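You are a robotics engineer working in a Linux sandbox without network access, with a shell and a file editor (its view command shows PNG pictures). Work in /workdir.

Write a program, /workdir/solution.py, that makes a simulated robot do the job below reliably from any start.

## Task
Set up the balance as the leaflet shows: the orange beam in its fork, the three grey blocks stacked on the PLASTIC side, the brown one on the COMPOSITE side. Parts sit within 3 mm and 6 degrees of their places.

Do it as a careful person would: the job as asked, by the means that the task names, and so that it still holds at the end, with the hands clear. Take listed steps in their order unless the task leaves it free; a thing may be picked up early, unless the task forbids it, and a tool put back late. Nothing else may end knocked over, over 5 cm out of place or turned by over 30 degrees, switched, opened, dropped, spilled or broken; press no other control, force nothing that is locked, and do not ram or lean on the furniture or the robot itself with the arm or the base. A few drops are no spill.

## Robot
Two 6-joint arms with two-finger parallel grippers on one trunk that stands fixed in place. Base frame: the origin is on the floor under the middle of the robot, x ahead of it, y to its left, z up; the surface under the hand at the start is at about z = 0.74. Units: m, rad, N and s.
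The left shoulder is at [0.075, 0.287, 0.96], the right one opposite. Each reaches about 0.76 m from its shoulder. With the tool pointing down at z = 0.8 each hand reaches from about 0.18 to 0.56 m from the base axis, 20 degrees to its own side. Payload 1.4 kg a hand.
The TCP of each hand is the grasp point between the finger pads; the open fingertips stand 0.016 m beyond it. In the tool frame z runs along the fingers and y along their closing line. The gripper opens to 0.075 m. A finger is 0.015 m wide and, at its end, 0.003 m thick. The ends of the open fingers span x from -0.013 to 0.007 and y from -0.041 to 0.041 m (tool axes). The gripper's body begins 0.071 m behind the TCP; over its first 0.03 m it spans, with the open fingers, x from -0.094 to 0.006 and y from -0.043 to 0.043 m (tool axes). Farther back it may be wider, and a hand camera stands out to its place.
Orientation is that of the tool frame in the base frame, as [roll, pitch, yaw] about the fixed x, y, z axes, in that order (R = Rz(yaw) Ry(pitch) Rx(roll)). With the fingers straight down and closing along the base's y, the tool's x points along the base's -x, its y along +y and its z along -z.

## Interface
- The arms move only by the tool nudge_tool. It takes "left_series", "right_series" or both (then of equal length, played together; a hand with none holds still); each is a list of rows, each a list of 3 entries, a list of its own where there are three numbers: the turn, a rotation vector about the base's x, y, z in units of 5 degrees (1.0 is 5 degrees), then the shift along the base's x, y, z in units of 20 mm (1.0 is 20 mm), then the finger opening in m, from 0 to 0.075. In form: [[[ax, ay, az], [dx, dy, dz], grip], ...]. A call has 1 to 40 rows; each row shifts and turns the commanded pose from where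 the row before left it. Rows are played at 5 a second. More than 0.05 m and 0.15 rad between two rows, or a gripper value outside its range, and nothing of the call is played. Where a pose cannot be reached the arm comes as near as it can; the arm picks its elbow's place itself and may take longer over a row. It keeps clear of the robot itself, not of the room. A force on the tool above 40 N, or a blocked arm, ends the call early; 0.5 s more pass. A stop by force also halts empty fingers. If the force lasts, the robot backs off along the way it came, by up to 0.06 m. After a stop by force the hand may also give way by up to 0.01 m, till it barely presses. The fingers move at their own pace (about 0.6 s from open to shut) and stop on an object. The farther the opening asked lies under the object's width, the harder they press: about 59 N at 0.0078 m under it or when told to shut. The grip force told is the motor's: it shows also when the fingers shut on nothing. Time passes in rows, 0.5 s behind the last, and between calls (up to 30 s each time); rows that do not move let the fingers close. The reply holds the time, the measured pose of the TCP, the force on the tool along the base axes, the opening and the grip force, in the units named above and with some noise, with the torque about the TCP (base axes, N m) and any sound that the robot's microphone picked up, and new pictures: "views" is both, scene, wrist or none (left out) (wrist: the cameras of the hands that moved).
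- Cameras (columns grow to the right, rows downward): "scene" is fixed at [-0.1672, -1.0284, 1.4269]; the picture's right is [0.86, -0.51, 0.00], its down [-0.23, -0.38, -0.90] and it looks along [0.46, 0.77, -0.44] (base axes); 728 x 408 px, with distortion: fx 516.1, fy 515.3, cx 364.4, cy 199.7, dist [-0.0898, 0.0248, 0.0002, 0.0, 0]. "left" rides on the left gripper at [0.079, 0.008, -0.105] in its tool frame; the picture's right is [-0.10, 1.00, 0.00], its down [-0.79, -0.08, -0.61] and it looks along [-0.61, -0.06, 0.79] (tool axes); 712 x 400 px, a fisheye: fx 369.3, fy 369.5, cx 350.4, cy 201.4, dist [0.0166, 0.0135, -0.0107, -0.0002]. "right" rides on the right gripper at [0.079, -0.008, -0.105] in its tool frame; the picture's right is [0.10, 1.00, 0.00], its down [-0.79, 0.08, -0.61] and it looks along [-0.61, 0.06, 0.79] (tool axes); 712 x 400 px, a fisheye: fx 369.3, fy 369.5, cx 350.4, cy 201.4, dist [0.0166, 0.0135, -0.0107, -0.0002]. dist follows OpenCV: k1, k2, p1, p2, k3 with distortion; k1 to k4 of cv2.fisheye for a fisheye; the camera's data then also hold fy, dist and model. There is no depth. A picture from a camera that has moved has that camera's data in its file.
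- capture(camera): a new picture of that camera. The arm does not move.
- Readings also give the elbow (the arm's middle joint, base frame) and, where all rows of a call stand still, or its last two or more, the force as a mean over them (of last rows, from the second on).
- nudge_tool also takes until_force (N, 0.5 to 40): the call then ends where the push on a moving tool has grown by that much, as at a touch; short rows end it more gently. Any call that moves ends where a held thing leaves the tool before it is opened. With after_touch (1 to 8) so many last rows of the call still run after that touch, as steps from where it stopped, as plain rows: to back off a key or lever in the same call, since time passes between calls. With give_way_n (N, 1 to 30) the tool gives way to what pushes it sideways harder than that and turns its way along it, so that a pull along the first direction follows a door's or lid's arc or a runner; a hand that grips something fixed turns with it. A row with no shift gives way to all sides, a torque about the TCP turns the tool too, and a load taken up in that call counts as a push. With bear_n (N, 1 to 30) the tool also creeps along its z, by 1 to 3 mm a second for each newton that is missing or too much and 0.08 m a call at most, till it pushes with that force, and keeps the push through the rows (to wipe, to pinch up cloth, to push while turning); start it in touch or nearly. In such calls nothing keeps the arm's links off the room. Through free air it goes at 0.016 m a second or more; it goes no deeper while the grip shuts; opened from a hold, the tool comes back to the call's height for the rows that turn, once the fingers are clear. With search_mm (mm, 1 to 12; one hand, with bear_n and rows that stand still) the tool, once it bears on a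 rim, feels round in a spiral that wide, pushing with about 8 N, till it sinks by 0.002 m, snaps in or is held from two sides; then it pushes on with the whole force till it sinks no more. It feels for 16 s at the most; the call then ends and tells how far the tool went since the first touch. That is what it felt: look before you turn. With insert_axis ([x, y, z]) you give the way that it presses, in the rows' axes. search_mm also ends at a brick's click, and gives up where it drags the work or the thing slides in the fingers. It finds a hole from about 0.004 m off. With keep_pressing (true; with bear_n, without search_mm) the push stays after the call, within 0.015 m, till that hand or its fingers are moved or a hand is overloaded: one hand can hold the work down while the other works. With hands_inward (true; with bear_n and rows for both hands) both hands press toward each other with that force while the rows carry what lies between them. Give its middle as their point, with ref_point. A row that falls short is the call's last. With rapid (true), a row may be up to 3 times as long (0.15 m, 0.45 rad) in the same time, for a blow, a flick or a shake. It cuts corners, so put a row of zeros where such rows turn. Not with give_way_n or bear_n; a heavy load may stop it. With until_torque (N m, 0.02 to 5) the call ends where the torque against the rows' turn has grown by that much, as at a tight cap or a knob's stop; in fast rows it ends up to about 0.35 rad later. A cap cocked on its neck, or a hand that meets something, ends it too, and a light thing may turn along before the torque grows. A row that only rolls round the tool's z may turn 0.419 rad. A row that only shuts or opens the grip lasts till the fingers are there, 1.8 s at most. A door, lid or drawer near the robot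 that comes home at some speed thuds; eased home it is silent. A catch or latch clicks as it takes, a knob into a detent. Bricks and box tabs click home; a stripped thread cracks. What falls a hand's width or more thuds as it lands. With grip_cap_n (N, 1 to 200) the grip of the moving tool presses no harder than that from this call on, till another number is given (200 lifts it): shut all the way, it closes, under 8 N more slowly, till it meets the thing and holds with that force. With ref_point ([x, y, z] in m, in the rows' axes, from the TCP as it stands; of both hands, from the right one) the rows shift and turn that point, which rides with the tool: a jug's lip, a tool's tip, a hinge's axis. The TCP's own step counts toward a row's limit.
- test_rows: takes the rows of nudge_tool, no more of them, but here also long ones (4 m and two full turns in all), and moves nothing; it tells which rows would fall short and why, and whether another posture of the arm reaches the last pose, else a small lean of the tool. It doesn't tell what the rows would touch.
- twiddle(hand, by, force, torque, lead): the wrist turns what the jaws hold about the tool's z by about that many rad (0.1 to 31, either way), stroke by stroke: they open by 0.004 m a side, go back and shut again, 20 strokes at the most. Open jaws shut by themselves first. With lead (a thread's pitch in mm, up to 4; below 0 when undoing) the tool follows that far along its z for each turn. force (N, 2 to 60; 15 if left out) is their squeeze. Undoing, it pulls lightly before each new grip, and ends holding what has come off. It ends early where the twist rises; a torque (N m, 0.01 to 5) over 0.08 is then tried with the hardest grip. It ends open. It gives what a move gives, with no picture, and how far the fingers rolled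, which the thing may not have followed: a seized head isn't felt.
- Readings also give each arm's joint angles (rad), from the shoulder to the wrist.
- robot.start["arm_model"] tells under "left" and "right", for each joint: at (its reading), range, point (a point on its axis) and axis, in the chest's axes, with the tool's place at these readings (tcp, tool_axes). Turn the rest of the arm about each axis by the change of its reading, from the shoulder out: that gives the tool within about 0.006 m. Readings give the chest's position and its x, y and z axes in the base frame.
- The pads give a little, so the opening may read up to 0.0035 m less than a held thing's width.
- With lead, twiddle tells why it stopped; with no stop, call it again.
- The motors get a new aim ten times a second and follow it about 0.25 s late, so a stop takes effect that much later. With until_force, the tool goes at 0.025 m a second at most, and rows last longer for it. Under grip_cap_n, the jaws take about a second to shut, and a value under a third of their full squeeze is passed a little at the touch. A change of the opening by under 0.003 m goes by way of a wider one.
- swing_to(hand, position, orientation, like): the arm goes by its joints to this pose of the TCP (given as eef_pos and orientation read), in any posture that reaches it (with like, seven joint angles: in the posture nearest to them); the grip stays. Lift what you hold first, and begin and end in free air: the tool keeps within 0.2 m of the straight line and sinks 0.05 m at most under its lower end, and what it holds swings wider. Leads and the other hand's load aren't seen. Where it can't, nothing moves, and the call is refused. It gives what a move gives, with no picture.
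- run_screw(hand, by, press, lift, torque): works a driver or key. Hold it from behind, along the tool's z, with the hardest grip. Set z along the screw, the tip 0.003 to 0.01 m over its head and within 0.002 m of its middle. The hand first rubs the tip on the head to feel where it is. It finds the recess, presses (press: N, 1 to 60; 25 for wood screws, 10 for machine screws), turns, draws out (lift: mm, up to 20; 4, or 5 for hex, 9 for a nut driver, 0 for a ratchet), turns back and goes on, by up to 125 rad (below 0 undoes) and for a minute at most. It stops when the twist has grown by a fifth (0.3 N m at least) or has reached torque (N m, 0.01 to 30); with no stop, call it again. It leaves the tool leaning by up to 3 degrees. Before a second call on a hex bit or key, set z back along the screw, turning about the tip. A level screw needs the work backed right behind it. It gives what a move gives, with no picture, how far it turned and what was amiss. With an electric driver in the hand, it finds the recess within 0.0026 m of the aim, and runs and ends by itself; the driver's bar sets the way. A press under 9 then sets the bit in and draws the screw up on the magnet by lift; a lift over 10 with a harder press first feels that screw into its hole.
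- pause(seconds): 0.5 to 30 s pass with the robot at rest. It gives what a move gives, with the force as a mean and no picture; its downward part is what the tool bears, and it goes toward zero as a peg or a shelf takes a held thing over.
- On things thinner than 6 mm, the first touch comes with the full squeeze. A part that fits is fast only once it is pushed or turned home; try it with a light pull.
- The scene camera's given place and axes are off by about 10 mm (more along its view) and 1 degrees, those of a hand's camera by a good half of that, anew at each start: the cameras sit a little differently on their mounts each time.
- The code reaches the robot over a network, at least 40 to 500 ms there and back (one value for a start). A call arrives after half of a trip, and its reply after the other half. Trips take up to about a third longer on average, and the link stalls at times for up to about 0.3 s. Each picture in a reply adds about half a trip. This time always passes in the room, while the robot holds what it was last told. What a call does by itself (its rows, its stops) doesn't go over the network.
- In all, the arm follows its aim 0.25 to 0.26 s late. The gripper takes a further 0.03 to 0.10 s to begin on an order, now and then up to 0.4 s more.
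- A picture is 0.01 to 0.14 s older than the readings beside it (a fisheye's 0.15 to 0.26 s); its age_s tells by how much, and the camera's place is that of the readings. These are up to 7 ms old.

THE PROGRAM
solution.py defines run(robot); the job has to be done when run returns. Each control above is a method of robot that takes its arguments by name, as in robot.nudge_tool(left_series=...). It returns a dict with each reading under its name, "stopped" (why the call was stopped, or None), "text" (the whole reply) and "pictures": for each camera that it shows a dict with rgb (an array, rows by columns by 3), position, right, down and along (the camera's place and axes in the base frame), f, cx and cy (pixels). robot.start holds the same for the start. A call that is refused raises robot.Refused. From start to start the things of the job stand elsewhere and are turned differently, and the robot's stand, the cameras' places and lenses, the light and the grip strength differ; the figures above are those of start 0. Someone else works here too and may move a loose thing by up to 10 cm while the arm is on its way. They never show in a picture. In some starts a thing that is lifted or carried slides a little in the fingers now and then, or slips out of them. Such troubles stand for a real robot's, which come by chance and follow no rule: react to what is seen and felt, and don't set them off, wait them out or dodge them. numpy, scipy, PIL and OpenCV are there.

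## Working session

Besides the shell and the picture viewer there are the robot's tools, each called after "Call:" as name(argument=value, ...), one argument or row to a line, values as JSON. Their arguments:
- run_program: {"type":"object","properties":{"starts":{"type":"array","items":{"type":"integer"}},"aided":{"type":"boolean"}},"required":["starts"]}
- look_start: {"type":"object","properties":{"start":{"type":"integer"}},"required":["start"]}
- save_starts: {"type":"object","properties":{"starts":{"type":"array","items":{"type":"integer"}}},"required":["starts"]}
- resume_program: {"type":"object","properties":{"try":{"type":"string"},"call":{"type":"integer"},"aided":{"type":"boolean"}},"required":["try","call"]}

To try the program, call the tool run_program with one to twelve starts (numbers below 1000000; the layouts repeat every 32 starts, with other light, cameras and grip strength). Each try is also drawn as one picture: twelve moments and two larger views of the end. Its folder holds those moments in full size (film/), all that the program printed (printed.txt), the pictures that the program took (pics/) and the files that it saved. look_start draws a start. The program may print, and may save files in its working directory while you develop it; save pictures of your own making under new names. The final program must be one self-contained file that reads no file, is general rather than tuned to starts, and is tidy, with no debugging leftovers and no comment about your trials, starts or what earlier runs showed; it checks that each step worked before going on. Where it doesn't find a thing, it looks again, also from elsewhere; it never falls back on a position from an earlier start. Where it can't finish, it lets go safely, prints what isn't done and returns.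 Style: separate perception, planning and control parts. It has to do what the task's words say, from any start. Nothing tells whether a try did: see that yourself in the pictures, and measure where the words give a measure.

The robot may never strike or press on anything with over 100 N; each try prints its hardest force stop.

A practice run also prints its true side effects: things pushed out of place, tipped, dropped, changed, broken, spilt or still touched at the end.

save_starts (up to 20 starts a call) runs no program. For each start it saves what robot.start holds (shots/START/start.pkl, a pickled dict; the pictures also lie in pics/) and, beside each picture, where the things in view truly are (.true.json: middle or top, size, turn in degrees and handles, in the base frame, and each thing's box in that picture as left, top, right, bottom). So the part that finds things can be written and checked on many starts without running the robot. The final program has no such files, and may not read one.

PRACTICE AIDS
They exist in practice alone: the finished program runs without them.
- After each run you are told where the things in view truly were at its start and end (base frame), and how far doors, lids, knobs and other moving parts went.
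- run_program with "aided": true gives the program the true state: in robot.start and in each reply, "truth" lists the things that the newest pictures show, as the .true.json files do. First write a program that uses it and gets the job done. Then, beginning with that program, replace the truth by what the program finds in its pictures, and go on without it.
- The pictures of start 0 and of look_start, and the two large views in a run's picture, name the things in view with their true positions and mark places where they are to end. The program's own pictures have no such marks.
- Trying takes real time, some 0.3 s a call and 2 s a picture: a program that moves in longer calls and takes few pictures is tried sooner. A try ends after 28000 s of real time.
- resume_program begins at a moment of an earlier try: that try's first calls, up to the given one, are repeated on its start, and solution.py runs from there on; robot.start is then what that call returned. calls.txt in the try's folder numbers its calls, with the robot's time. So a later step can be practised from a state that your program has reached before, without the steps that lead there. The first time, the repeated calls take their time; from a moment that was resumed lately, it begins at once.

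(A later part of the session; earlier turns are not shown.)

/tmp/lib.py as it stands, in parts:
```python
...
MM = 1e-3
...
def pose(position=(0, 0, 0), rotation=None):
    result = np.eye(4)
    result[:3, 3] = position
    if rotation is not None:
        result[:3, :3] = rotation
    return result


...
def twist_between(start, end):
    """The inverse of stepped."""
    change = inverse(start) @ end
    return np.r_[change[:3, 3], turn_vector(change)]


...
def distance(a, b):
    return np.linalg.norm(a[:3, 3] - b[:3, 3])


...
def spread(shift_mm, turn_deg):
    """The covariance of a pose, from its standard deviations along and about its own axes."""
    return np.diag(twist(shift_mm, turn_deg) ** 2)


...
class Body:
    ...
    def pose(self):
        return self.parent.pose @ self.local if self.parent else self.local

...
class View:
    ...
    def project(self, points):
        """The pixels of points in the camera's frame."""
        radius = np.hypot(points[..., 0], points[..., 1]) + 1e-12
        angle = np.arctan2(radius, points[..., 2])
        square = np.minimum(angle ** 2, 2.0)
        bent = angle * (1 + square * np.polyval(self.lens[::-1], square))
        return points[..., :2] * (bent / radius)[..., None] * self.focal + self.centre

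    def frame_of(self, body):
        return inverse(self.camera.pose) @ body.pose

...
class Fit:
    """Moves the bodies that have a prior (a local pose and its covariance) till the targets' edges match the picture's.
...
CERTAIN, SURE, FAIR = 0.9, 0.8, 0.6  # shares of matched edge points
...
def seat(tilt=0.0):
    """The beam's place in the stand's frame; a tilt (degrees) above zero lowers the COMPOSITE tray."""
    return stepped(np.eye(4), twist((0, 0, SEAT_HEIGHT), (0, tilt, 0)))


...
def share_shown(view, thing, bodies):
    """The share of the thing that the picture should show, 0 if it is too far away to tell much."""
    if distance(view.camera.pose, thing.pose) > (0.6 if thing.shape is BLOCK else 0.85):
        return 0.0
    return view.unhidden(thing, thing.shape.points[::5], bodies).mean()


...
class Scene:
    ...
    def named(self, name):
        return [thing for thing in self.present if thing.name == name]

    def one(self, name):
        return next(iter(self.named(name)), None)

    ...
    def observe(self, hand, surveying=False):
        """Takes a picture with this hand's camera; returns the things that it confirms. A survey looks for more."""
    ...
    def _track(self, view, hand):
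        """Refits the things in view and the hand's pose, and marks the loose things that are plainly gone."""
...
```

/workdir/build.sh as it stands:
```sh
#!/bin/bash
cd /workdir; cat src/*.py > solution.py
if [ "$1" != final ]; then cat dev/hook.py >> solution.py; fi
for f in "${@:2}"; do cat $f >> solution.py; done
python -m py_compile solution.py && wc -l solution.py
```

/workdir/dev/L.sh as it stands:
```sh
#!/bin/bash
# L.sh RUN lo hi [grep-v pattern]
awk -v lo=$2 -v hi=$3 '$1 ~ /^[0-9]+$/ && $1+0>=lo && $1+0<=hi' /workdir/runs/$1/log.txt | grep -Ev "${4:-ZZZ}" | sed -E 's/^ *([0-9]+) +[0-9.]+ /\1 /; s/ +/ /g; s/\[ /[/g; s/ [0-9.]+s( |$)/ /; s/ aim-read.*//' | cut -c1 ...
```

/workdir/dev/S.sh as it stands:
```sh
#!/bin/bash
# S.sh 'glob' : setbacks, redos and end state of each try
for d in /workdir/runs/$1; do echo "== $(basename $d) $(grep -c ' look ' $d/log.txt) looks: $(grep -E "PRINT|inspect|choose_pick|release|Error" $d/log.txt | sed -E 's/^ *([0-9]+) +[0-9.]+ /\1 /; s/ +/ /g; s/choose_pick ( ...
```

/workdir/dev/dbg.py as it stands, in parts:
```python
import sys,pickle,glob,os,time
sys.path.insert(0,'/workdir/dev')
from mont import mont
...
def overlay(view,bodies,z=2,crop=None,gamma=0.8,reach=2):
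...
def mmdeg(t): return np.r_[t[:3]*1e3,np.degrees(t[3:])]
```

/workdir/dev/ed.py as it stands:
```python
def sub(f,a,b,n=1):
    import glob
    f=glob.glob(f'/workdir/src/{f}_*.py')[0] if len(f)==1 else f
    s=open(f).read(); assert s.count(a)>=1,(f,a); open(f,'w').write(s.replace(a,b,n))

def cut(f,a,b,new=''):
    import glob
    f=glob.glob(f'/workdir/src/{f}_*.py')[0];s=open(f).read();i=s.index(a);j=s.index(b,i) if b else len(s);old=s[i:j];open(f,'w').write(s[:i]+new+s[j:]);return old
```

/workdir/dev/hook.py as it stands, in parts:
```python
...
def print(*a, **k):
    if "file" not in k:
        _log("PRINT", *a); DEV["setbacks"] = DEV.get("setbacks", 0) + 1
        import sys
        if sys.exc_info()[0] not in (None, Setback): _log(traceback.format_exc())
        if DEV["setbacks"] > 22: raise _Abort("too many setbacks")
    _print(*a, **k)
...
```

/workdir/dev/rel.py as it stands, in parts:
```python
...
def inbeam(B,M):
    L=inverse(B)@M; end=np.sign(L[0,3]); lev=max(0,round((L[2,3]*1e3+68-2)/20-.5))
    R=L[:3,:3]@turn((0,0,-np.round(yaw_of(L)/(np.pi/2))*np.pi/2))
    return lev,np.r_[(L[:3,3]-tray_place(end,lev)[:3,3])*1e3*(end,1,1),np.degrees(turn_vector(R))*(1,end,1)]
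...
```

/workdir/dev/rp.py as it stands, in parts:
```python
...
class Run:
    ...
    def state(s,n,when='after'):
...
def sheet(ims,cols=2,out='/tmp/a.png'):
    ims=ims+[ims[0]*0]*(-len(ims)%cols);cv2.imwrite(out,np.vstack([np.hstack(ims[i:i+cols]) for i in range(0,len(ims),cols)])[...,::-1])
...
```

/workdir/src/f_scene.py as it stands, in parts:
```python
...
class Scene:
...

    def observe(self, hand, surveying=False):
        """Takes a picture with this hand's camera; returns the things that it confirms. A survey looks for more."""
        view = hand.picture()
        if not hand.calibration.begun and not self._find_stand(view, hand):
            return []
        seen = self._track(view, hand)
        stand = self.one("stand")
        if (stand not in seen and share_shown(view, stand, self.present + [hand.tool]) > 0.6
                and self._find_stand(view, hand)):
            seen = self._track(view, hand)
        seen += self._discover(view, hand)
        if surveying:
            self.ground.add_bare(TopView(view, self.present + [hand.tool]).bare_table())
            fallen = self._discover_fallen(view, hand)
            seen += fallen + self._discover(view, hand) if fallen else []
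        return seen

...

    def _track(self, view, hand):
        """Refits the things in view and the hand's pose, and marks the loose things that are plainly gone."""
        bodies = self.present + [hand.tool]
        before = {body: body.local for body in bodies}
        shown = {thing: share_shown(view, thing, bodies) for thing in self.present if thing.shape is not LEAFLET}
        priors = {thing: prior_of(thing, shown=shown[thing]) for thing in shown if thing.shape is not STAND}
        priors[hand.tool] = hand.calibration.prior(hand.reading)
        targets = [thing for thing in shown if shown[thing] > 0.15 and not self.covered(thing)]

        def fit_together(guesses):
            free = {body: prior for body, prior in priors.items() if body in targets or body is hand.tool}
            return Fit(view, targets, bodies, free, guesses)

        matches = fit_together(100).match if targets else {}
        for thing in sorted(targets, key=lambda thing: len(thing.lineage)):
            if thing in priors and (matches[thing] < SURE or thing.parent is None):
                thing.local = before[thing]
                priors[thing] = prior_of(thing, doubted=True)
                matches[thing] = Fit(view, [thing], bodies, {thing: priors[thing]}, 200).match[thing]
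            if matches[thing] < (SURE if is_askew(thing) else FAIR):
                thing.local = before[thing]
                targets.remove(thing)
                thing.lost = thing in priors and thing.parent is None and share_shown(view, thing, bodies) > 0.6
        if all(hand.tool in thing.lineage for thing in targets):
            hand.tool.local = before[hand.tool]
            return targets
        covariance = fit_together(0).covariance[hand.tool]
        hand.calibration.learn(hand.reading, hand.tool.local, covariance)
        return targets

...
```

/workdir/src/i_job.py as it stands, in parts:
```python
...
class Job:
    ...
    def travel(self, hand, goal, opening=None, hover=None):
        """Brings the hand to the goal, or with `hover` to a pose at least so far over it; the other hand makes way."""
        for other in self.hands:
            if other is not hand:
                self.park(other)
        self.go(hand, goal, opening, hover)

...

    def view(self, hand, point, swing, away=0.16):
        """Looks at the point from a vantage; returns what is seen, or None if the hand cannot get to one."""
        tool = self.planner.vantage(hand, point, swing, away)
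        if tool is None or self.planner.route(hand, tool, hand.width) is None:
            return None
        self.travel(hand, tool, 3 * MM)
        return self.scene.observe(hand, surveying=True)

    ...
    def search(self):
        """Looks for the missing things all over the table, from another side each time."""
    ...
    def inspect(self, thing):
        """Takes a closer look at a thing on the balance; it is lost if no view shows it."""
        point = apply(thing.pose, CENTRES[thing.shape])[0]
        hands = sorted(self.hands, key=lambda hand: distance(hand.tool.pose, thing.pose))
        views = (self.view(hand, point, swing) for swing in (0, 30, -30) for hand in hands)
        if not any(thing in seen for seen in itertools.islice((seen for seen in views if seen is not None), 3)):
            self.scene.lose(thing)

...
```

Call:
run_program(
  starts=[231,232,215,170,194,188,7,8],
  aided=true,
)

```text
start 231: the program ran to its end; ended at 741 s after 312 calls; force stops 0; side effects: none; picture: runs/038_start231/film.png
truly, at the start (base frame, m): orange beam middle [0.41, 0.374, 0.781], turned -75.0 degrees; plastic block middle [0.418, -0.447, 0.75], turned 92.0 degrees; plastic block middle [0.417, -0.25, 0.75], turned -23.0 degrees; plastic block middle [0.317, 0.001, 0.75], turned -82.0 degrees; composite block middle [0.342, -0.132, 0.75], turned 94.0 degrees; balance stand middle [0.477, 0.04, 0.796], turned -90.0 degrees; balance leaflet middle [0.596, -0.345, 0.873], turned -90.0 degrees
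truly, at the end (base frame, m): orange beam middle [0.477, 0.04, 0.807], turned -90.0 degrees; plastic block middle [0.477, 0.165, 0.82], turned -90.0 degrees; plastic block middle [0.477, 0.165, 0.8], turned -90.0 degrees; plastic block middle [0.477, 0.165, 0.78], turned -90.0 degrees; composite block middle [0.476, -0.084, 0.78], turned 90.0 degrees; balance leaflet middle [0.596, -0.345, 0.873], turned -90.0 degrees
truly, parts that move: vice jaw slides from 0 (shut) to 80 (open) mm: -0 at the start, -0 to -0 on the way, -0 at the end; vice screw bar turns from 0 (shut) to 200 (open) degrees: -0 at the start, -0 to -0 on the way, -0 at the end
Setback: the left arm was stopped (stopped in row 19 (left hand): the held thing left the tool; the commanded pose is now the measured one).
calls 312 time 740.6 placed 5

start 232: the program ran to its end; ended at 448 s after 213 calls; force stops 0; side effects: none; picture: runs/038_start232/film.png
truly, at the start (base frame, m): orange beam middle [0.34, 0.248, 0.781], turned 88.0 degrees; plastic block middle [0.332, -0.147, 0.75], turned -33.0 degrees; plastic block middle [0.371, -0.388, 0.75], turned -16.0 degrees; plastic block middle [0.332, 0.024, 0.75], turned -40.0 degrees; composite block middle [0.369, -0.274, 0.75], turned -46.0 degrees; balance stand middle [0.477, 0.04, 0.796], turned -90.0 degrees; balance leaflet middle [0.596, -0.345, 0.873], turned -90.0 degrees
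truly, at the end (base frame, m): orange beam middle [0.478, 0.04, 0.807], turned 90.0 degrees; plastic block middle [0.478, 0.165, 0.8], turned 90.0 degrees; plastic block middle [0.479, 0.165, 0.82], turned -90.0 degrees; plastic block middle [0.478, 0.166, 0.78], turned 90.0 degrees; composite block middle [0.477, -0.085, 0.78], turned -90.0 degrees; balance leaflet middle [0.596, -0.345, 0.873], turned -90.0 degrees; vice jaw middle [0.082, -0.73, 0.95], slid to -0.0 (shut 0.0, open 0.08); vice screw bar middle [0.008, -0.73, 0.926], turned to -0.0 degrees (shut 0.0, open 200.0)
truly, parts that move: vice jaw slides from 0 (shut) to 80 (open) mm: -0 at the start, -0 to -0 on the way, -0 at the end; vice screw bar turns from 0 (shut) to 200 (open) degrees: -0 at the start, -0 to -0 on the way, -0 at the end
calls 213 time 448.4 placed 5

start 215: the program ran to its end; ended at 524 s after 307 calls; force stops 0; side effects: none; picture: runs/038_start215/film.png
truly, at the start (base frame, m): orange beam middle [0.683, 0.532, 0.781], turned -68.0 degrees; plastic block middle [0.493, 0.032, 0.75], turned -119.0 degrees; plastic block middle [0.485, -0.341, 0.75], turned 29.0 degrees; plastic block middle [0.49, 0.209, 0.75], turned 144.0 degrees; composite block middle [0.554, -0.219, 0.75], turned 113.0 degrees; balance stand middle [0.627, 0.14, 0.796], turned -90.0 degrees
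truly, at the end (base frame, m): orange beam middle [0.627, 0.14, 0.807], turned -90.0 degrees; plastic block middle [0.627, 0.265, 0.8], turned -90.0 degrees; plastic block middle [0.627, 0.265, 0.82], turned 90.0 degrees; plastic block middle [0.627, 0.265, 0.78], turned 89.0 degrees; composite block middle [0.626, 0.015, 0.78], turned 90.0 degrees; vice jaw middle [0.232, -0.63, 0.95], slid to -0.0 (shut 0.0, open 0.08); vice screw bar middle [0.158, -0.63, 0.926], turned to -0.0 degrees (shut 0.0, open 200.0)
truly, parts that move: vice jaw slides from 0 (shut) to 80 (open) mm: -0 at the start, -0 to -0 on the way, -0 at the end; vice screw bar turns from 0 (shut) to 200 (open) degrees: -0 at the start, -0 to -0 on the way, -0 at the end
calls 307 time 524.0 placed 5

start 170: the program ran to its end; ended at 686 s after 334 calls; force stops 0; side effects: none; picture: runs/038_start170/film.png
truly, at the start (base frame, m): orange beam middle [0.543, 0.471, 0.781], turned -67.0 degrees; plastic block middle [0.501, -0.166, 0.75], turned 126.0 degrees; plastic block middle [0.53, -0.275, 0.75], turned -131.0 degrees; plastic block middle [0.492, 0.134, 0.75], turned 80.0 degrees; composite block middle [0.499, 0.012, 0.75], turned -64.0 degrees; vice jaw middle [0.232, -0.68, 0.95], slid to -0.0 (shut 0.0, open 0.08); vice screw bar middle [0.158, -0.68, 0.926], turned to -0.0 degrees (shut 0.0, open 200.0); balance stand middle [0.627, 0.09, 0.796], turned -90.0 degrees
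truly, at the end (base frame, m): orange beam middle [0.628, 0.09, 0.807], turned -90.0 degrees; plastic block middle [0.627, 0.214, 0.8], turned 90.0 degrees; plastic block middle [0.627, 0.215, 0.82], turned -90.0 degrees; plastic block middle [0.627, 0.214, 0.78], turned 90.0 degrees; composite block middle [0.627, -0.035, 0.78], turned -91.0 degrees; vice jaw middle [0.232, -0.68, 0.95], slid to -0.0 (shut 0.0, open 0.08); vice screw bar middle [0.158, -0.68, 0.926], turned to -0.0 degrees (shut 0.0, open 200.0)
truly, parts that move: vice jaw slides from 0 (shut) to 80 (open) mm: -0 at the start, -0 to -0 on the way, -0 at the end; vice screw bar turns from 0 (shut) to 200 (open) degrees: -0 at the start, -0 to -0 on the way, -0 at the end
calls 334 time 686.2 placed 5

start 194: the program ran to its end; ended at 517 s after 264 calls; force stops 0; side effects: none; picture: runs/038_start194/film.png
truly, at the start (base frame, m): orange beam middle [0.641, 0.389, 0.781], turned 127.0 degrees; plastic block middle [0.439, -0.108, 0.75], turned 102.0 degrees; plastic block middle [0.495, -0.351, 0.75], turned 34.0 degrees; plastic block middle [0.44, 0.038, 0.75], turned -117.0 degrees; composite block middle [0.45, -0.211, 0.75], turned -88.0 degrees; balance stand middle [0.577, -0.01, 0.796], turned -90.0 degrees
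truly, at the end (base frame, m): orange beam middle [0.577, -0.01, 0.807], turned 89.0 degrees; plastic block middle [0.577, 0.114, 0.8], turned 90.0 degrees; plastic block middle [0.577, 0.115, 0.82], turned 90.0 degrees; plastic block middle [0.577, 0.115, 0.78], turned -90.0 degrees; composite block middle [0.575, -0.135, 0.78], turned -90.0 degrees; balance leaflet middle [0.696, -0.395, 0.873], turned -90.0 degrees
truly, parts that move: vice jaw slides from 0 (shut) to 80 (open) mm: -0 at the start, -0 to -0 on the way, -0 at the end; vice screw bar turns from 0 (shut) to 200 (open) degrees: -0 at the start, -0 to -0 on the way, -0 at the end
calls 264 time 516.6 placed 5

start 188: the program ran to its end; ended at 678 s after 367 calls; force stops 0; side effects: none; picture: runs/038_start188/film.png
truly, at the start (base frame, m): orange beam middle [0.493, 0.301, 0.781], turned 15.0 degrees; plastic block middle [0.404, -0.154, 0.75], turned -113.0 degrees; plastic block middle [0.461, -0.521, 0.75], turned -130.0 degrees; plastic block middle [0.384, 0.046, 0.75], turned 4.0 degrees; composite block middle [0.466, -0.41, 0.75], turned -7.0 degrees; vice jaw middle [0.132, -0.78, 0.95], slid to -0.0 (shut 0.0, open 0.08)
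truly, at the end (base frame, m): orange beam middle [0.527, -0.01, 0.807], turned -90.0 degrees; plastic block middle [0.527, 0.115, 0.8], turned -90.0 degrees; plastic block middle [0.528, 0.115, 0.82], turned -90.0 degrees; plastic block middle [0.528, 0.114, 0.78], turned 90.0 degrees; composite block middle [0.527, -0.135, 0.78], turned 89.0 degrees; balance leaflet middle [0.646, -0.395, 0.873], turned -90.0 degrees; vice jaw middle [0.132, -0.78, 0.95], slid to -0.0 (shut 0.0, open 0.08)
truly, parts that move: vice jaw slides from 0 (shut) to 80 (open) mm: -0 at the start, -0 to -0 on the way, -0 at the end
Setback: the beam is no longer where it was.
Setback: the left arm was stopped (stopped in row 8 (left hand): the held thing left the tool; the commanded pose is now the measured one).
Setback: the right arm was stopped (stopped in row 11 (right hand): the held thing left the tool; the commanded pose is now the measured one).
calls 367 time 678.1 placed 5

start 7: the program ran to its end; ended at 722 s after 347 calls; force stops 0; side effects: none; picture: runs/038_start7/film.png
truly, at the start (base frame, m): orange beam middle [0.41, 0.374, 0.781], turned -75.0 degrees; plastic block middle [0.418, -0.447, 0.75], turned 92.0 degrees; plastic block middle [0.417, -0.25, 0.75], turned -23.0 degrees; plastic block middle [0.317, 0.001, 0.75], turned -82.0 degrees; composite block middle [0.342, -0.132, 0.75], turned 94.0 degrees; balance stand middle [0.477, 0.04, 0.796], turned -90.0 degrees; balance leaflet middle [0.596, -0.345, 0.873], turned -90.0 degrees
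truly, at the end (base frame, m): orange beam middle [0.477, 0.04, 0.807], turned -90.0 degrees; plastic block middle [0.478, 0.164, 0.82], turned -90.0 degrees; plastic block middle [0.477, 0.165, 0.8], turned -90.0 degrees; plastic block middle [0.477, 0.165, 0.78], turned -90.0 degrees; composite block middle [0.476, -0.084, 0.78], turned 90.0 degrees; balance leaflet middle [0.596, -0.345, 0.873], turned -90.0 degrees; vice jaw middle [0.082, -0.73, 0.95], slid to -0.0 (shut 0.0, open 0.08)
truly, parts that move: vice jaw slides from 0 (shut) to 80 (open) mm: -0 at the start, -0 to -0 on the way, -0 at the end; vice screw bar turns from 0 (shut) to 200 (open) degrees: -0 at the start, -0 to -0 on the way, -0 at the end
calls 347 time 722.2 placed 5

start 8: the program ran to its end; ended at 552 s after 272 calls; force stops 0; side effects: none; picture: runs/038_start8/film.png
truly, at the start (base frame, m): orange beam middle [0.34, 0.248, 0.781], turned 88.0 degrees; plastic block middle [0.332, -0.147, 0.75], turned -33.0 degrees; plastic block middle [0.371, -0.388, 0.75], turned -16.0 degrees; plastic block middle [0.332, 0.024, 0.75], turned -40.0 degrees; composite block middle [0.369, -0.274, 0.75], turned -46.0 degrees; balance stand middle [0.477, 0.04, 0.796], turned -90.0 degrees; balance leaflet middle [0.596, -0.345, 0.873], turned -90.0 degrees
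truly, at the end (base frame, m): orange beam middle [0.477, 0.04, 0.807], turned 90.0 degrees; plastic block middle [0.476, 0.166, 0.8], turned 90.0 degrees; plastic block middle [0.477, 0.165, 0.82], turned -90.0 degrees; plastic block middle [0.476, 0.166, 0.78], turned 90.0 degrees; composite block middle [0.477, -0.084, 0.78], turned -90.0 degrees; balance leaflet middle [0.596, -0.345, 0.873], turned -90.0 degrees; vice jaw middle [0.082, -0.73, 0.95], slid to -0.0 (shut 0.0, open 0.08); vice screw bar middle [0.008, -0.73, 0.926], turned to -0.0 degrees (shut 0.0, open 200.0)
truly, parts that move: vice jaw slides from 0 (shut) to 80 (open) mm: -0 at the start, -0 to -0 on the way, -0 at the end; vice screw bar turns from 0 (shut) to 200 (open) degrees: -0 at the start, -0 to -0 on the way, -0 at the end
Setback: the grey is no longer where it was.
calls 272 time 552.1 placed 5
```

```bash
cd /workdir && cat > dev/neat.py <<'E'
import re,glob,sys,numpy as np
for r in sorted(glob.glob('/workdir/runs/'+sys.argv[1])):
    print('==',r.split('/')[-1]);out=[];insp=None;n0=0
    for l in open(r+'/log.txt'):
        w=l.split()
        if len(w)<3: continue
        if w[2]=='inspect': insp=w[3];side=''
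        if w[2]=='look': side=(side if insp else '')+w[3]
        if w[2]=='neat' and insp:
            a=[np.array(x.split(),float) for x in re.findall(r'\[([-\d\. ]+)\]',l)];m=re.search(r'(\d\.\d\d)/(\d+)',l)
            k=int(w[3]);bad='' if w[4]=='True' else '!!'
            out.append(f"{bad}{side}:B {a[0][1]:.1f}/{a[0][5]:.1f}" if k==0 else f"{bad}{side}:{'-bggg'[k]} {np.linalg.norm(a[0][:3]):.1f}/{np.linalg.norm(a[1]):.1f} m{m[1][2:]}");insp=None
        if w[2]=='review':
            if insp: out.append('NOSIT '+insp);insp=None
            if out: print(' ',w[0],'→'+w[3],' | '.join(out))
            out=[]
E
python dev/neat.py '038*'; dev/S.sh '038*' | sed -E 's/ [0-9]+\?..//g'
```

```text
== 038_start170
  84 →1 l:B -0.2/-0.1
  123 →2 r:B 0.5/0.6 | r:b 1.2/0.2 m99
  161 →3 l:B -0.2/0.1 | l:b 1.5/1.8 m00 | l:g 1.4/0.9 m99
  218 →4 l:B -0.1/0.1 | l:b 2.0/2.6 m93 | l:g 0.9/0.8 m78
  291 →4 l:B 0.1/-0.1 | l:b 1.8/2.0 m00 | NOSIT grey
  333 →5 l:B 0.1/-0.2 | l:b 1.7/2.3 m00 | l:g 0.8/1.0 m84
== 038_start188
  61 →1 l:B 0.4/-0.1
  105 →0 !!r:B 1.7/0.6
  129 →0 !!r:B 2.0/-0.0
  169 →1 r:B 0.5/0.0
  205 →2 r:B 0.0/0.2 | r:b 0.3/1.1 m96
  242 →3 l:B 0.1/-0.5 | l:b 0.3/0.7 m00 | l:g 0.9/0.8 m98
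  304 →4 l:B 0.3/-0.5 | l:b 0.5/0.9 m00 | l:g 1.5/0.9 m83
  326 →4 l:g 1.4/0.7 m83
  366 →5 r:B 0.1/-0.4 | r:b 0.2/0.8 m96 | r:g 0.5/1.5 m99
== 038_start194
  48 →1 l:B -0.5/-0.3
  79 →2 r:B -0.1/0.0 | r:b 0.8/1.4 m98
  113 →3 l:B -0.8/-0.5 | l:b 0.4/1.7 m00 | l:g 0.9/0.8 m99
  144 →1 l:B -0.8/-0.3 | !!l:b 2.7/3.9 m82
  197 →4 l:B -0.7/-0.5 | l:b 0.2/1.8 m00 | l:g 1.4/1.1 m99
  226 →4 r:g 1.3/1.7 m83
  263 →5 l:B -0.6/-0.5 | l:b 1.0/2.9 m00 | l:g 0.3/0.8 m82
== 038_start215
  59 →0 !!l:B -2.6/1.0
  89 →0 !!l:B -2.0/0.1
  123 →1 l:B -1.0/0.1
  156 →2 r:B -0.4/0.8 | r:b 0.8/0.6 m97
  195 →3 l:B -1.0/-0.1 | l:b 0.9/1.9 m00 | l:g 1.0/1.1 m96
  237 →4 l:B -1.0/-0.2 | l:b 0.9/2.2 m00 | l:g 0.1/0.5 m78
  306 →5 l:B -0.8/-0.3 | l:b 0.9/2.5 m00 | l:g 0.1/0.5 m99
== 038_start231
  49 →1 l:B -0.0/-0.1
  103 →2 l:B 0.1/0.4 | l:b 0.7/0.3 m00
  179 →3 l:B 0.1/-0.1 | l:b 0.8/1.1 m99 | l:g 0.5/0.3 m98
  241 →4 l:B 0.4/-0.3 | l:b 1.5/2.0 m00 | l:g 0.5/0.6 m88
  268 →4 r:b 1.3/1.2 m98
  311 →5 l:B 0.1/-0.0 | l:b 1.5/1.7 m99 | l:g 0.5/0.7 m78
== 038_start232
  50 →1 l:B 0.6/0.1
  82 →2 r:B 0.6/-0.0 | r:b 1.2/0.5 m99
  117 →3 l:B 0.5/0.1 | l:b 1.1/0.7 m00 | l:g 0.9/0.9 m99
  150 →4 l:B 0.4/-0.1 | l:b 1.1/0.7 m00 | l:g 1.0/1.7 m99
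  174 →4 r:b 1.3/1.0 m99
  212 →5 l:B 0.7/-0.1 | l:b 1.2/0.9 m99 | l:g 1.3/2.0 m82
== 038_start7
  55 →1 l:B 0.3/-0.0
  115 →2 l:B 0.4/-0.0 | l:b 0.9/1.0 m99
  174 →3 l:B 0.0/-0.1 | l:b 1.0/1.4 m99 | l:g 0.9/0.9 m98
  206 →2 r:b 1.6/1.9 m97 | NOSIT grey
  243 →3 l:B 0.2/-0.0 | l:b 1.5/1.8 m00 | l:g 0.7/0.4 m00
  284 →4 l:B 0.3/-0.1 | l:b 1.4/1.9 m00 | l:g 0.9/0.7 m99
  346 →5 l:B 0.2/-0.0 | l:b 1.7/1.7 m91 | l:g 1.3/1.3 m83
== 038_start8
  51 →1 l:B -0.3/-0.1
  87 →2 r:B -0.2/0.4 | r:b 0.5/0.4 m97
  128 →3 l:B -0.5/-0.2 | l:b 0.5/1.5 m00 | l:g 1.0/1.1 m99
  138 →3 l:b 0.5/1.5 m00
  200 →4 l:B -0.3/-0.2 | l:b 1.1/1.9 m91 | l:g 0.4/0.5 m96
  271 →5 l:B -0.4/0.1 | l:b 0.8/0.9 m00 | l:g 0.3/0.4 m92
== 038_start170 124 looks:  18l4be_ 38l4be_ 55l3be+ 84r1br+ 123l0gr+ 161r0gr_ 181l0gr+ 218r0gr_ 238l0gr+ 291l0gr+
== 038_start188 135 looks:  18l11be 23 ! beam is no longer where it was. 25l11be+ 61r0br+ 105r0br_ 129r1be+ 169r0br+ 205l0gr+ 242l0gr 253 ! left SLIP 256l0gr+ 304r1gr 319 ! right SLIP 326r1gr+
== 038_start194 99 looks:  18l3be+ 48r0br+ 79l0gr+ 113l0gr+ 144l0gr_ 166l0gr+ 197r0gr_ 226l0gr+
== 038_start215 111 looks:  18l8be+ 59l3be+ 89l3be+ 123r1br+ 156l0gr+ 195l0gr+ 237r0gr_ 257l0gr+
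== 038_start231 114 looks:  18l0be+ 49r2br_ 70l0br+ 103l2gr_ 122l0gr 135 ! left SLIP 138l0gr+ 179r0gr_ 201l0gr+ 241r0gr_ 268l0gr+
== 038_start232 77 looks:  18l0be+ 50r0br+ 82l0gr+ 117l0gr+ 150r2gr_ 174l0gr+
== 038_start7 127 looks:  18l0be+ 55r2br_ 76l0br+ 115l2gr_ 136l0gr+ 174r0gr_ 206l0gr+ 243l0gr+ 284r0gr_ 304l0gr+
== 038_start8 98 looks:  18l0be+ 51r0br+ 87l0gr+ 128l0gr 133 ! grey is no longer where it was. 138r0gr_ 160l0gr+ 200r2gr_ 221l0gr+
```

```bash
cd /workdir && export OMP_NUM_THREADS=1; cd dev; cat > drift.py <<'E'
from rp import *
from rel import inbeam,poses
R=Run(sys.argv[1]);lo,hi=int(sys.argv[2]),int(sys.argv[3])
for o in R.obs:
    if lo<=o['n']<=hi:
        sc,h=R.state(o['n']);B=sc.one('beam')
        print(o['n'],o['side'][0],'B',np.round(mmdeg(twist_between(seat(),B.local))[[1,5]],1),*[f"{t.name[:2]} {np.round(inbeam(B.pose,t.pose)[1][[0,1,5]],1)} sh{share_shown(R.view,t,sc.present+[h.tool]):.2f} d{distance(t.pose,h.camera.pose):.2f}" for t in sc.present if t.parent is B],[(t['centre']) for t in o['truth'] or [] if sys.argv[4] in t['name'] and t['centre'][2]>.76][:2])
E
python drift.py 038_start194 106 144 compo; python drift.py 038_start7 168 206 plastic;  python drift.py 038_start170 278 291 plastic; cd ..; dev/L.sh 038_start194 255 263 "move|route|align"; dev/L.sh 038_start215 298 306 "move|route|align"
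```

```text
107 l B [-0.8 -0.5] gr [ 0.1 -0.4  0. ] sh0.36 d0.27 br [0.2 0.1 0.3] sh0.38 d0.36 [[0.576, -0.131, 0.772]]
110 l B [-0.7 -0.5] gr [ 0.1 -0.4  0. ] sh0.10 d0.25 br [0.2 0.1 0.3] sh0.40 d0.28 [[0.576, -0.131, 0.772]]
113 l B [-0.5 -0.5] gr [ 0.5 -0.8  0.4] sh0.52 d0.28 br [0.2 0.1 0.3] sh0.28 d0.42 [[0.576, -0.131, 0.772]]
116 l B [-1.2 -0.8] gr [ 0.5 -0.9  0.4] sh0.44 d0.41 br [ 0.8 -1.1  1.4] sh0.52 d0.32 [[0.576, -0.131, 0.772]]
118 l B [-0.  -0.5] gr [ 0.6 -0.9  0.4] sh0.26 d0.40 br [-0.  -1.3  0.4] sh0.52 d0.31 [[0.576, -0.131, 0.772]]
120 l B [1.5 0.3] gr [ 0.6 -0.9  0.4] sh0.10 d0.38 br [ 1.4 -2.5 -1.2] sh0.44 d0.29 [[0.576, -0.131, 0.772]]
123 l B [ 1.5 -0.1] gr [ 0.6 -0.9  0.4] sh0.42 d0.39 br [ 1.4 -2.5 -1.2] sh0.26 d0.29 [[0.576, -0.131, 0.772]]
125 l B [-1.  -0.3] gr [ 0.6 -0.9  0.4] sh0.00 d0.26 br [ 1.4 -2.5 -1.2] sh0.44 d0.36 [[0.576, -0.131, 0.772]]
127 l B [-0.4 -0.5] gr [ 0.5 -0.9  0.4] sh0.24 d0.18 br [ 1.4 -2.5 -1.2] sh0.18 d0.32 [[0.576, -0.131, 0.772]]
131 l B [-0.4 -0.4] gr [ 0.5 -0.9  0.4] sh0.12 d0.17 br [ 1.4 -2.5 -1.2] sh0.16 d0.31 [[0.576, -0.131, 0.772]]
135 l B [-0.5 -0.4] gr [ 0.5 -0.9  0.4] sh0.10 d0.17 br [ 1.4 -2.5 -1.2] sh0.16 d0.31 [[0.576, -0.131, 0.772]]
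138 l B [-0.5 -0.5] gr [ 0.5 -0.9  0.4] sh0.14 d0.21 gr [-1.5 -1.1 -0.3] sh1.00 d0.19 br [ 1.4 -2.5 -1.2] sh0.30 d0.33 [[0.576, -0.131, 0.772]]
141 l B [-0.8 -0.3] gr [ 0.5 -0.9  0.4] sh0.00 d0.26 gr [-1.5 -2.  -0.2] sh0.72 d0.25 br [ 1.4 -2.4 -1.2] sh0.38 d0.36 [[0.576, -0.131, 0.772]]
144 l B [-0.8 -0.2] gr [ 0.5 -0.9  0.4] sh0.02 d0.25 gr [-1.5 -2.  -0.2] sh0.18 d0.24 br [ 1.3 -2.4 -1.2] sh0.42 d0.28 [[0.576, -0.131, 0.772]]
168 l B [ 0.  -0.1] gr [ 0.1 -0.7  0. ] sh0.28 d0.27 br [-0.4 -0.8 -0.2] sh0.38 d0.35 [[0.477, 0.169, 0.789]]
171 l B [ 0.2 -0.4] gr [ 0.1 -0.7  0. ] sh0.00 d0.27 br [-0.4 -0.9 -0.2] sh0.38 d0.28 [[0.477, 0.169, 0.789]]
174 l B [-0.2 -0.2] gr [ 0.3 -0.9  0. ] sh0.50 d0.28 br [-0.4 -0.9 -0.2] sh0.28 d0.42 [[0.477, 0.169, 0.789]]
178 r B [-0.2 -0.1] gr [ 0.3 -0.9  0. ] sh0.22 d0.61 br [-0.2 -1.4 -0.3] sh0.52 d0.38 [[0.477, 0.169, 0.789]]
180 r B [-0.2 -0.1] gr [ 0.3 -0.9  0. ] sh0.34 d0.60 br [ 0.5 -1.3 -1. ] sh0.52 d0.37 [[0.477, 0.169, 0.789]]
182 r B [-0.3 -0.1] gr [ 0.3 -0.9  0. ] sh0.24 d0.60 br [ 0.6 -1.5 -0.9] sh0.52 d0.37 [[0.477, 0.169, 0.789]]
185 r B [-0.1  0.2] gr [ 0.3 -0.9  0. ] sh0.22 d0.58 br [ 1.1 -1.8 -1.4] sh0.52 d0.34 [[0.477, 0.169, 0.789]]
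188 r B [-0.4  0.2] gr [ 0.3 -0.9  0. ] sh0.22 d0.59 br [ 2.5 -2.2 -2.9] sh0.56 d0.35 [[0.477, 0.169, 0.789]]
191 r B [-0.1 -0.4] gr [ 0.3 -0.9  0. ] sh0.04 d0.59 br [ 2.2 -1.9 -2.2] sh0.46 d0.35 [[0.417, -0.25, 0.774], [0.477, 0.169, 0.789]]
193 r B [-0.1 -0.4] gr [ 0.3 -0.9  0. ] sh0.00 d0.29 br [ 2.2 -1.9 -2.2] sh0.28 d0.17 [[0.408, -0.218, 0.791], [0.477, 0.169, 0.789]]
195 r B [-0.1 -0.4] gr [ 0.3 -0.9  0. ] sh0.00 d0.29 br [ 2.2 -1.9 -2.1] sh0.26 d0.17 [[0.406, -0.219, 0.778], [0.477, 0.169, 0.789]]
197 r B [-0.1 -0.4] gr [ 0.3 -0.9  0. ] sh0.00 d0.29 br [ 0.5 -3.2 -0.3] sh0.26 d0.16 [[0.477, 0.169, 0.789]]
200 r B [-0.1 -0.4] gr [ 0.3 -0.9  0. ] sh0.00 d0.29 br [ 0.4 -3.1  0.1] sh0.46 d0.18 [[0.477, 0.169, 0.789]]
203 r B [ 0.  -0.2] gr [ 0.2 -5.4 -0.3] sh0.42 d0.43 br [-0.1 -1.6 -0.4] sh0.50 d0.30 [[0.477, 0.169, 0.789]]
206 r B [ 0.2 -0. ] gr [-0.1 -6.1 -0.4] sh0.54 d0.30 br [-0.1 -1.6 -0.4] sh0.00 d0.28 [[0.477, 0.169, 0.789]]
279 l B [-0.   0.1] br [-0.7 -1.6 -0.1] sh0.24 d0.31 gr [-0.6 -1.3  0.1] sh0.12 d0.19 gr [-0.9  0.2 -0. ] sh0.24 d0.19 [[0.627, 0.214, 0.799], [0.626, 0.214, 0.82]]
282 l B [-0.1  0.1] br [-0.7 -1.6 -0.1] sh0.34 d0.34 gr [-0.6 -1.3  0.1] sh0.12 d0.23 gr [-0.9  0.2 -0. ] sh0.20 d0.22 gr [-0.5 -1.2  0.4] sh0.78 d0.21 [[0.627, 0.214, 0.8], [0.625, 0.215, 0.82]]
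285 l B [ 0.1 -0.1] br [-0.7 -1.5 -0.1] sh0.42 d0.36 gr [-0.6 -1.3  0.1] sh0.10 d0.30 gr [-0.9  0.2 -0. ] sh0.48 d0.29 gr [-0.  -1.9  0.3] sh0.90 d0.27 [[0.627, 0.214, 0.8], [0.625, 0.215, 0.82]]
288 l B [ 0.1 -0.2] br [-0.8 -1.6 -0. ] sh0.46 d0.29 gr [-0.6 -1.3  0.1] sh0.06 d0.30 gr [-0.9  0.2 -0. ] sh0.18 d0.29 gr [-0.1 -1.9  0.3] sh0.16 d0.27 [[0.627, 0.214, 0.8], [0.625, 0.215, 0.82]]
291 l B [0.1 0. ] br [-0.8 -1.6 -0.1] sh0.38 d0.43 gr [-0.6 -1.3  0.1] sh0.28 d0.33 gr [-0.9  0.2 -0. ] sh0.30 d0.31 gr [-0.1 -3.5  0.9] sh1.00 d0.29 [[0.627, 0.214, 0.8], [0.625, 0.215, 0.82]]
257 look l [-0.7 -0.7 -0.8 -0.3 -0.3 -0. ] st:0.89/347 be:0.96/268 br:0.99/89 gr:1.00/103 | beam [-0.1 -0.6 0.4 0.3 0.3 -0.5]
257 neat 0 True 0.75 [-0.1 -0.6 0.4 0.3 0.3 -0.5] 0.96/268 ([0.577, -0.01, 0.807], 89.0)
257 inspect brown
260 look l [0.1 -1. -0.1 -0.2 0.2 -0.1] st:0.91/234 be:0.98/229 br:1.00/101 | beam [-0.5 -1. 0.6 0.3 0.3 -0.5]
260 neat 1 True 0.75 [-1. 0.2 -0. 0.1 -0.1 1. ] [-0.7 -2.7 0.6] 1.00/101 ([0.575, -0.135, 0.78], -90.0)
260 neat 2 True inf [-1.3 0.2 -0.1 -0. -0. 0.5] [-0.7 -1.1 0.5] 0.00/0 ([0.577, 0.115, 0.82], 90.0)
260 neat 3 True inf [-1.2 -1. -0.1 -0. -0.1 0.3] [0.5 -1.1 0.5] 0.00/0 ([0.577, 0.115, 0.82], 90.0)
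260 inspect grey
263 look l [0.9 1. 1.4 0.6 0. 0.1] st:0.90/378 be:0.98/302 br:1.00/78 gr:0.82/186 | beam [-0.3 -0.4 0.2 0.1 0.2 -0.5]
263 neat 4 True 0.0 [-0.3 -0. -0. 0. 0.1 0.6] [-0.4 0.4 0.6] 0.82/186 ([0.577, 0.115, 0.82], 90.0)
263 review 5 placed be[-0.3 -0.4 0.2 0.1 0.2 -0.5] br[-1. 0.2 0.1 0. -0.1 1. ] gr[-1.3 0.2 -0.1 -0. -0. 0.5] gr[-1.2 -1. -0.1 -0. -0.1 0.3] gr[-0.3 -0. -0. 0. 0.1 0.6] 
263 wind_up
300 look l [-0.4 0.4 -1.2 -0.1 -0. 0.1] st:0.87/368 be:1.00/296 br:1.00/100 gr:0.98/184 | beam [-0.5 -0.8 0.4 0.1 -0. -0.3]
300 neat 0 True 0.75 [-0.5 -0.8 0.4 0.1 -0. -0.3] 1.00/296 ([0.627, 0.14, 0.807], -90.0)
300 inspect brown
303 look l [-0.1 0.4 0.4 -0.4 0.1 -0.1] st:0.89/270 be:0.98/241 br:1.00/115 gr:1.00/49 | beam [-0.2 -0.8 0.4 0.2 -0.1 -0.5]
303 neat 1 True 0.75 [-0.8 0.3 -0. 0.1 -0.1 0.3] [-0.6 -2.4 0.3] 1.00/115 ([0.626, 0.015, 0.78], 90.0)
303 neat 2 True inf [-0.5 0.8 -0. 0.1 0. -0.2] [-1. -0.1 0.3] 0.00/0 ([0.627, 0.265, 0.82], 90.0)
303 neat 3 True inf [-0.6 -0.5 -0.1 0. -0. -0. ] [0.3 -0.3 0.3] 0.00/0 ([0.627, 0.265, 0.82], 90.0)
303 inspect grey
306 look l [0.9 -1.5 0.7 0.5 -0. -0. ] st:0.96/454 be:0.97/330 br:0.99/90 gr:0.99/136 | beam [-0.3 -0.8 0.2 0. 0. -0.2]
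306 neat 4 True 0.0 [-0. 0.1 -0. -0. 0.1 0.3] [-0.4 -0.3 0.2] 0.99/136 ([0.627, 0.265, 0.82], 90.0)
306 review 5 placed be[-0.3 -0.8 0.2 0. 0. -0.2] br[-0.8 0.3 0.1 -0. -0.1 0.3] gr[-0.5 0.8 -0. 0.1 0. -0.2] gr[-0.6 -0.5 -0.1 0. -0. -0. ] gr[-0. 0.1 -0. -0. 0.1 0.3] 
306 wind_up
```

```bash
cd /workdir && python - <<'E'
import sys; sys.path.insert(0,'/workdir/dev')
from ed import *
sub('f','''    def observe(self, hand, surveying=False):
        """Takes a picture with this hand's camera; returns the things that it confirms. A survey looks for more."""
''','''    def observe(self, hand, surveying=False, doubted=None):
        """Takes a picture with this hand's camera; returns the things that it confirms.

        A survey looks for more. A doubted thing is measured afresh, however well it fits where it was thought to be.
        """
''')
sub('f','seen = self._track(view, hand)','seen = self._track(view, hand, doubted)',2)
sub('f','def _track(self, view, hand):','def _track(self, view, hand, doubted):')
sub('f','(matches[thing] < SURE or thing.parent is None):','(matches[thing] < SURE or thing.parent is None or thing is doubted):')
sub('i','def view(self, hand, point, swing, away=0.16):','def view(self, hand, point, swing, away=0.16, doubted=None):')
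sub('i','''        self.travel(hand, tool, 3 * MM)
        return self.scene.observe(hand, surveying=True)''','''        self.travel(hand, tool, 3 * MM)
        return self.scene.observe(hand, surveying=True, doubted=doubted)''')
sub('i','views = (self.view(hand, point, swing) for','views = (self.view(hand, point, swing, doubted=thing) for')
E
./build.sh dev; awk 'length>120' src/*.py; cd dev; export OMP_NUM_THREADS=1; cat > reinsp.py <<'E'
from rp import *
from rel import inbeam,poses
for r in sorted(glob.glob('/workdir/runs/'+sys.argv[1])):
    R=Run(r.split('/')[-1]);insp=None;out=[]
    for l in open(r+'/log.txt'):
        w=l.split()
        if len(w)<3: continue
        if w[2]=='inspect': insp=w[3]
        elif w[2]=='look' and insp:
            n=int(w[0]);res=[]
            if insp!='beam':
              for when in ('after','before'):
                sc,h=R.state(n,when);B=sc.one('beam');ts=[t for t in sc.named(insp) if t.parent is B]
                if not ts: break
                t=max(ts,key=lambda t:t.pose[2,3])
                if when=='before': sc.observe(h,doubted=t)
                res.append(inbeam(B.pose,t.pose)[1][[0,1,5]])
            if len(res)==2:
                m=Fit(R.view,[t],sc.present+[h.tool],{t:(t.local,spread(.01,.01))}).match[t]
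                out.append((np.abs(res[0]-res[1])[:2].max(),f"{n} {insp} {np.round(res[0],1)}->{np.round(res[1],1)} m{m:.2f} sh{share_shown(R.view,t,sc.present+[h.tool]):.2f}"))
            insp=None
    print(r.split('/')[-1],len(out),'median change %.2f'%np.median([o[0] for o in out]),*[o[1] for o in out if o[0]>0.6],sep=' | ')
E
python reinsp.py '038*'; python reinsp.py 034_start232
```

```text
2068 solution.py
038_start170 | 9 | median change 0.51 | 215 brown [-0.8 -1.8 -0.2]->[-0.7 -2.5 -1.3] m0.97 sh0.46 | 218 grey [-0.9 -0.1  0.3]->[-0.7 -0.8  0.1] m0.78 sh1.00 | 291 grey [-0.1 -3.5  0.9]->[ 0.2 -4.7  0.7] m0.84 sh1.00 | 333 grey [ 0.5 -0.6  0.3]->[-1.1  2.2 -0.4] m0.96 sh0.68
038_start188 | 8 | median change 0.48 | 205 brown [-0.3 -0.  -0.2]->[ 0.1 -0.8 -0.3] m0.97 sh0.48 | 242 grey [-0.5 -0.8  0.2]->[-0.  -1.4  0.1] m1.00 sh0.48 | 301 brown [-0.5 -0.2  0.1]->[-1.3 -0.8 -0.1] m0.99 sh0.44 | 363 brown [ 0.2 -0.1 -0.6]->[ 0.6 -0.8 -0.5] m0.96 sh0.50
038_start194 | 9 | median change 1.08 | 79 brown [ 0.1 -0.8  0.2]->[ 0.6 -2.1  0.2] m0.98 sh0.52 | 110 brown [0.2 0.1 0.3]->[-0.  -0.8  0.4] m1.00 sh0.40 | 113 grey [ 0.5 -0.8  0.4]->[ 0.9 -1.5  0.3] m0.99 sh0.52 | 144 brown [ 1.3 -2.4 -1.2]->[-0.  -0.9  0.1] m1.00 sh0.42 | 194 brown [-0.1  0.1  0.5]->[-0.3 -1.   0.5] m1.00 sh0.40 | 226 grey [-1.2 -0.5 -0.2]->[-3.5 -2.6  1. ] m0.95 sh0.84 | 263 grey [-0.  -0.3  0.6]->[ 1.  -1.6  0.2] m0.81 sh1.00
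038_start215 | 7 | median change 0.24 | 195 grey [ 0.9 -0.5 -0.3]->[ 0.3  0.6 -0.5] m0.89 sh0.52
038_start231 | 8 | median change 0.45 | 103 brown [-0.4 -0.6 -0.2]->[-1.3 -1.5 -0.4] m1.00 sh0.38 | 176 brown [-0.5 -0.6 -0.1]->[-1.  -1.3 -0.3] m0.99 sh0.38 | 238 brown [-1.1 -1.   1. ]->[-0.1 -0.8  0.4] m1.00 sh0.38
038_start232 | 8 | median change 1.00 | 82 brown [ 0.  -1.2 -0.1]->[ 0.7 -2.1  0. ] m1.00 sh0.46 | 114 brown [-0.  -1.1 -0.1]->[-1.2 -1.5  0.4] m1.00 sh0.38 | 147 brown [-0.1 -1.1 -0. ]->[-1.2 -1.5  0.4] m1.00 sh0.38 | 150 grey [-0.5  0.9  0.3]->[-0.8  1.5  0.3] m1.00 sh0.74 | 174 brown [-0.  -1.3 -0.1]->[ -1.8   2.9 -11.5] m0.31 sh0.62 | 209 brown [-0.1 -1.2 -0.1]->[-1.2 -1.6  0.3] m1.00 sh0.40 | 212 grey [ 0.6  1.2 -0.2]->[ 1.2  0.6 -0.4] m0.96 sh1.00
038_start7 | 11 | median change 0.52 | 203 brown [-0.1 -1.6 -0.4]->[ 0.8 -2.9 -0.2] m0.99 sh0.48 | 343 brown [ 1.3 -1.  -1.7]->[-1.3 -1.7 -0.9] m0.99 sh0.40
038_start8 | 8 | median change 1.03 | 87 brown [-0.1 -0.5  0.4]->[ 0.6 -1.7  0.4] m0.98 sh0.52 | 125 brown [-0.2 -0.4  0.4]->[-1.3 -1.3  0.4] m1.00 sh0.40 | 138 brown [-0.2 -0.5  0.4]->[-1.1 -1.1  0.5] m1.00 sh0.40 | 197 brown [ 0.7 -0.9 -1.3]->[-1.4 -1.2 -0.1] m1.00 sh0.40 | 200 grey [ 0.1 -0.4  0.4]->[-0.5  0.6  0.5] m0.99 sh0.76 | 268 brown [ 0.2 -0.8 -0.4]->[-1.  -1.1  0.2] m1.00 sh0.40 | 271 grey [-0.1  0.3  0.1]->[-0.5  1.   0.5] m1.00 sh0.76
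034_start232 | 6 | median change 1.00 | 122 brown [ 1.8 -5.5 -3.9]->[ 10.6  -1.5 -16.5] m0.36 sh0.64 | 145 brown [ 1.7 -5.5 -3.8]->[  7.9  -4.2 -13.5] m0.43 sh0.62 | 274 grey [-0.6 -0.   0.4]->[-0.1 -0.7  0.3] m0.95 sh0.86 | 382 grey [-0.1  0.7  0.2]->[ 1.  -0.7 -0.3] m0.92 sh1.00
```

```bash
cd /workdir/dev; export OMP_NUM_THREADS=1; cat > crop.py <<'E'
from rp import *
ims=[]
for a in sys.argv[1:]:
    r,n,name=a.split(':');R=Run(r);n=int(n)
    for mode in ('plain','after','redo'):
        sc,h=R.state(n,'before' if mode=='redo' else 'after');B=sc.one('beam');t=max([t for t in sc.named(name) if t.parent is B],key=lambda t:t.pose[2,3])
        if mode=='plain': c=R.view.project(R.view.frame_of(t)[None,:3,3])[0]
        if mode=='redo': sc.observe(h,doubted=t)
        z=2.4;im=overlay(R.view,[] if mode=='plain' else sc.present+[h.tool],z,gamma=.7);im=np.pad(im,((220,220),(220,220),(0,0)));x,y=(c*z).astype(int)+220
        ims.append(im[y-170:y+170,x-210:x+210])
sheet(ims,3)
E
python crop.py 038_start194:226:grey 038_start170:333:grey 038_start7:203:brown 038_start232:174:brown
```

```text
(no output)
```

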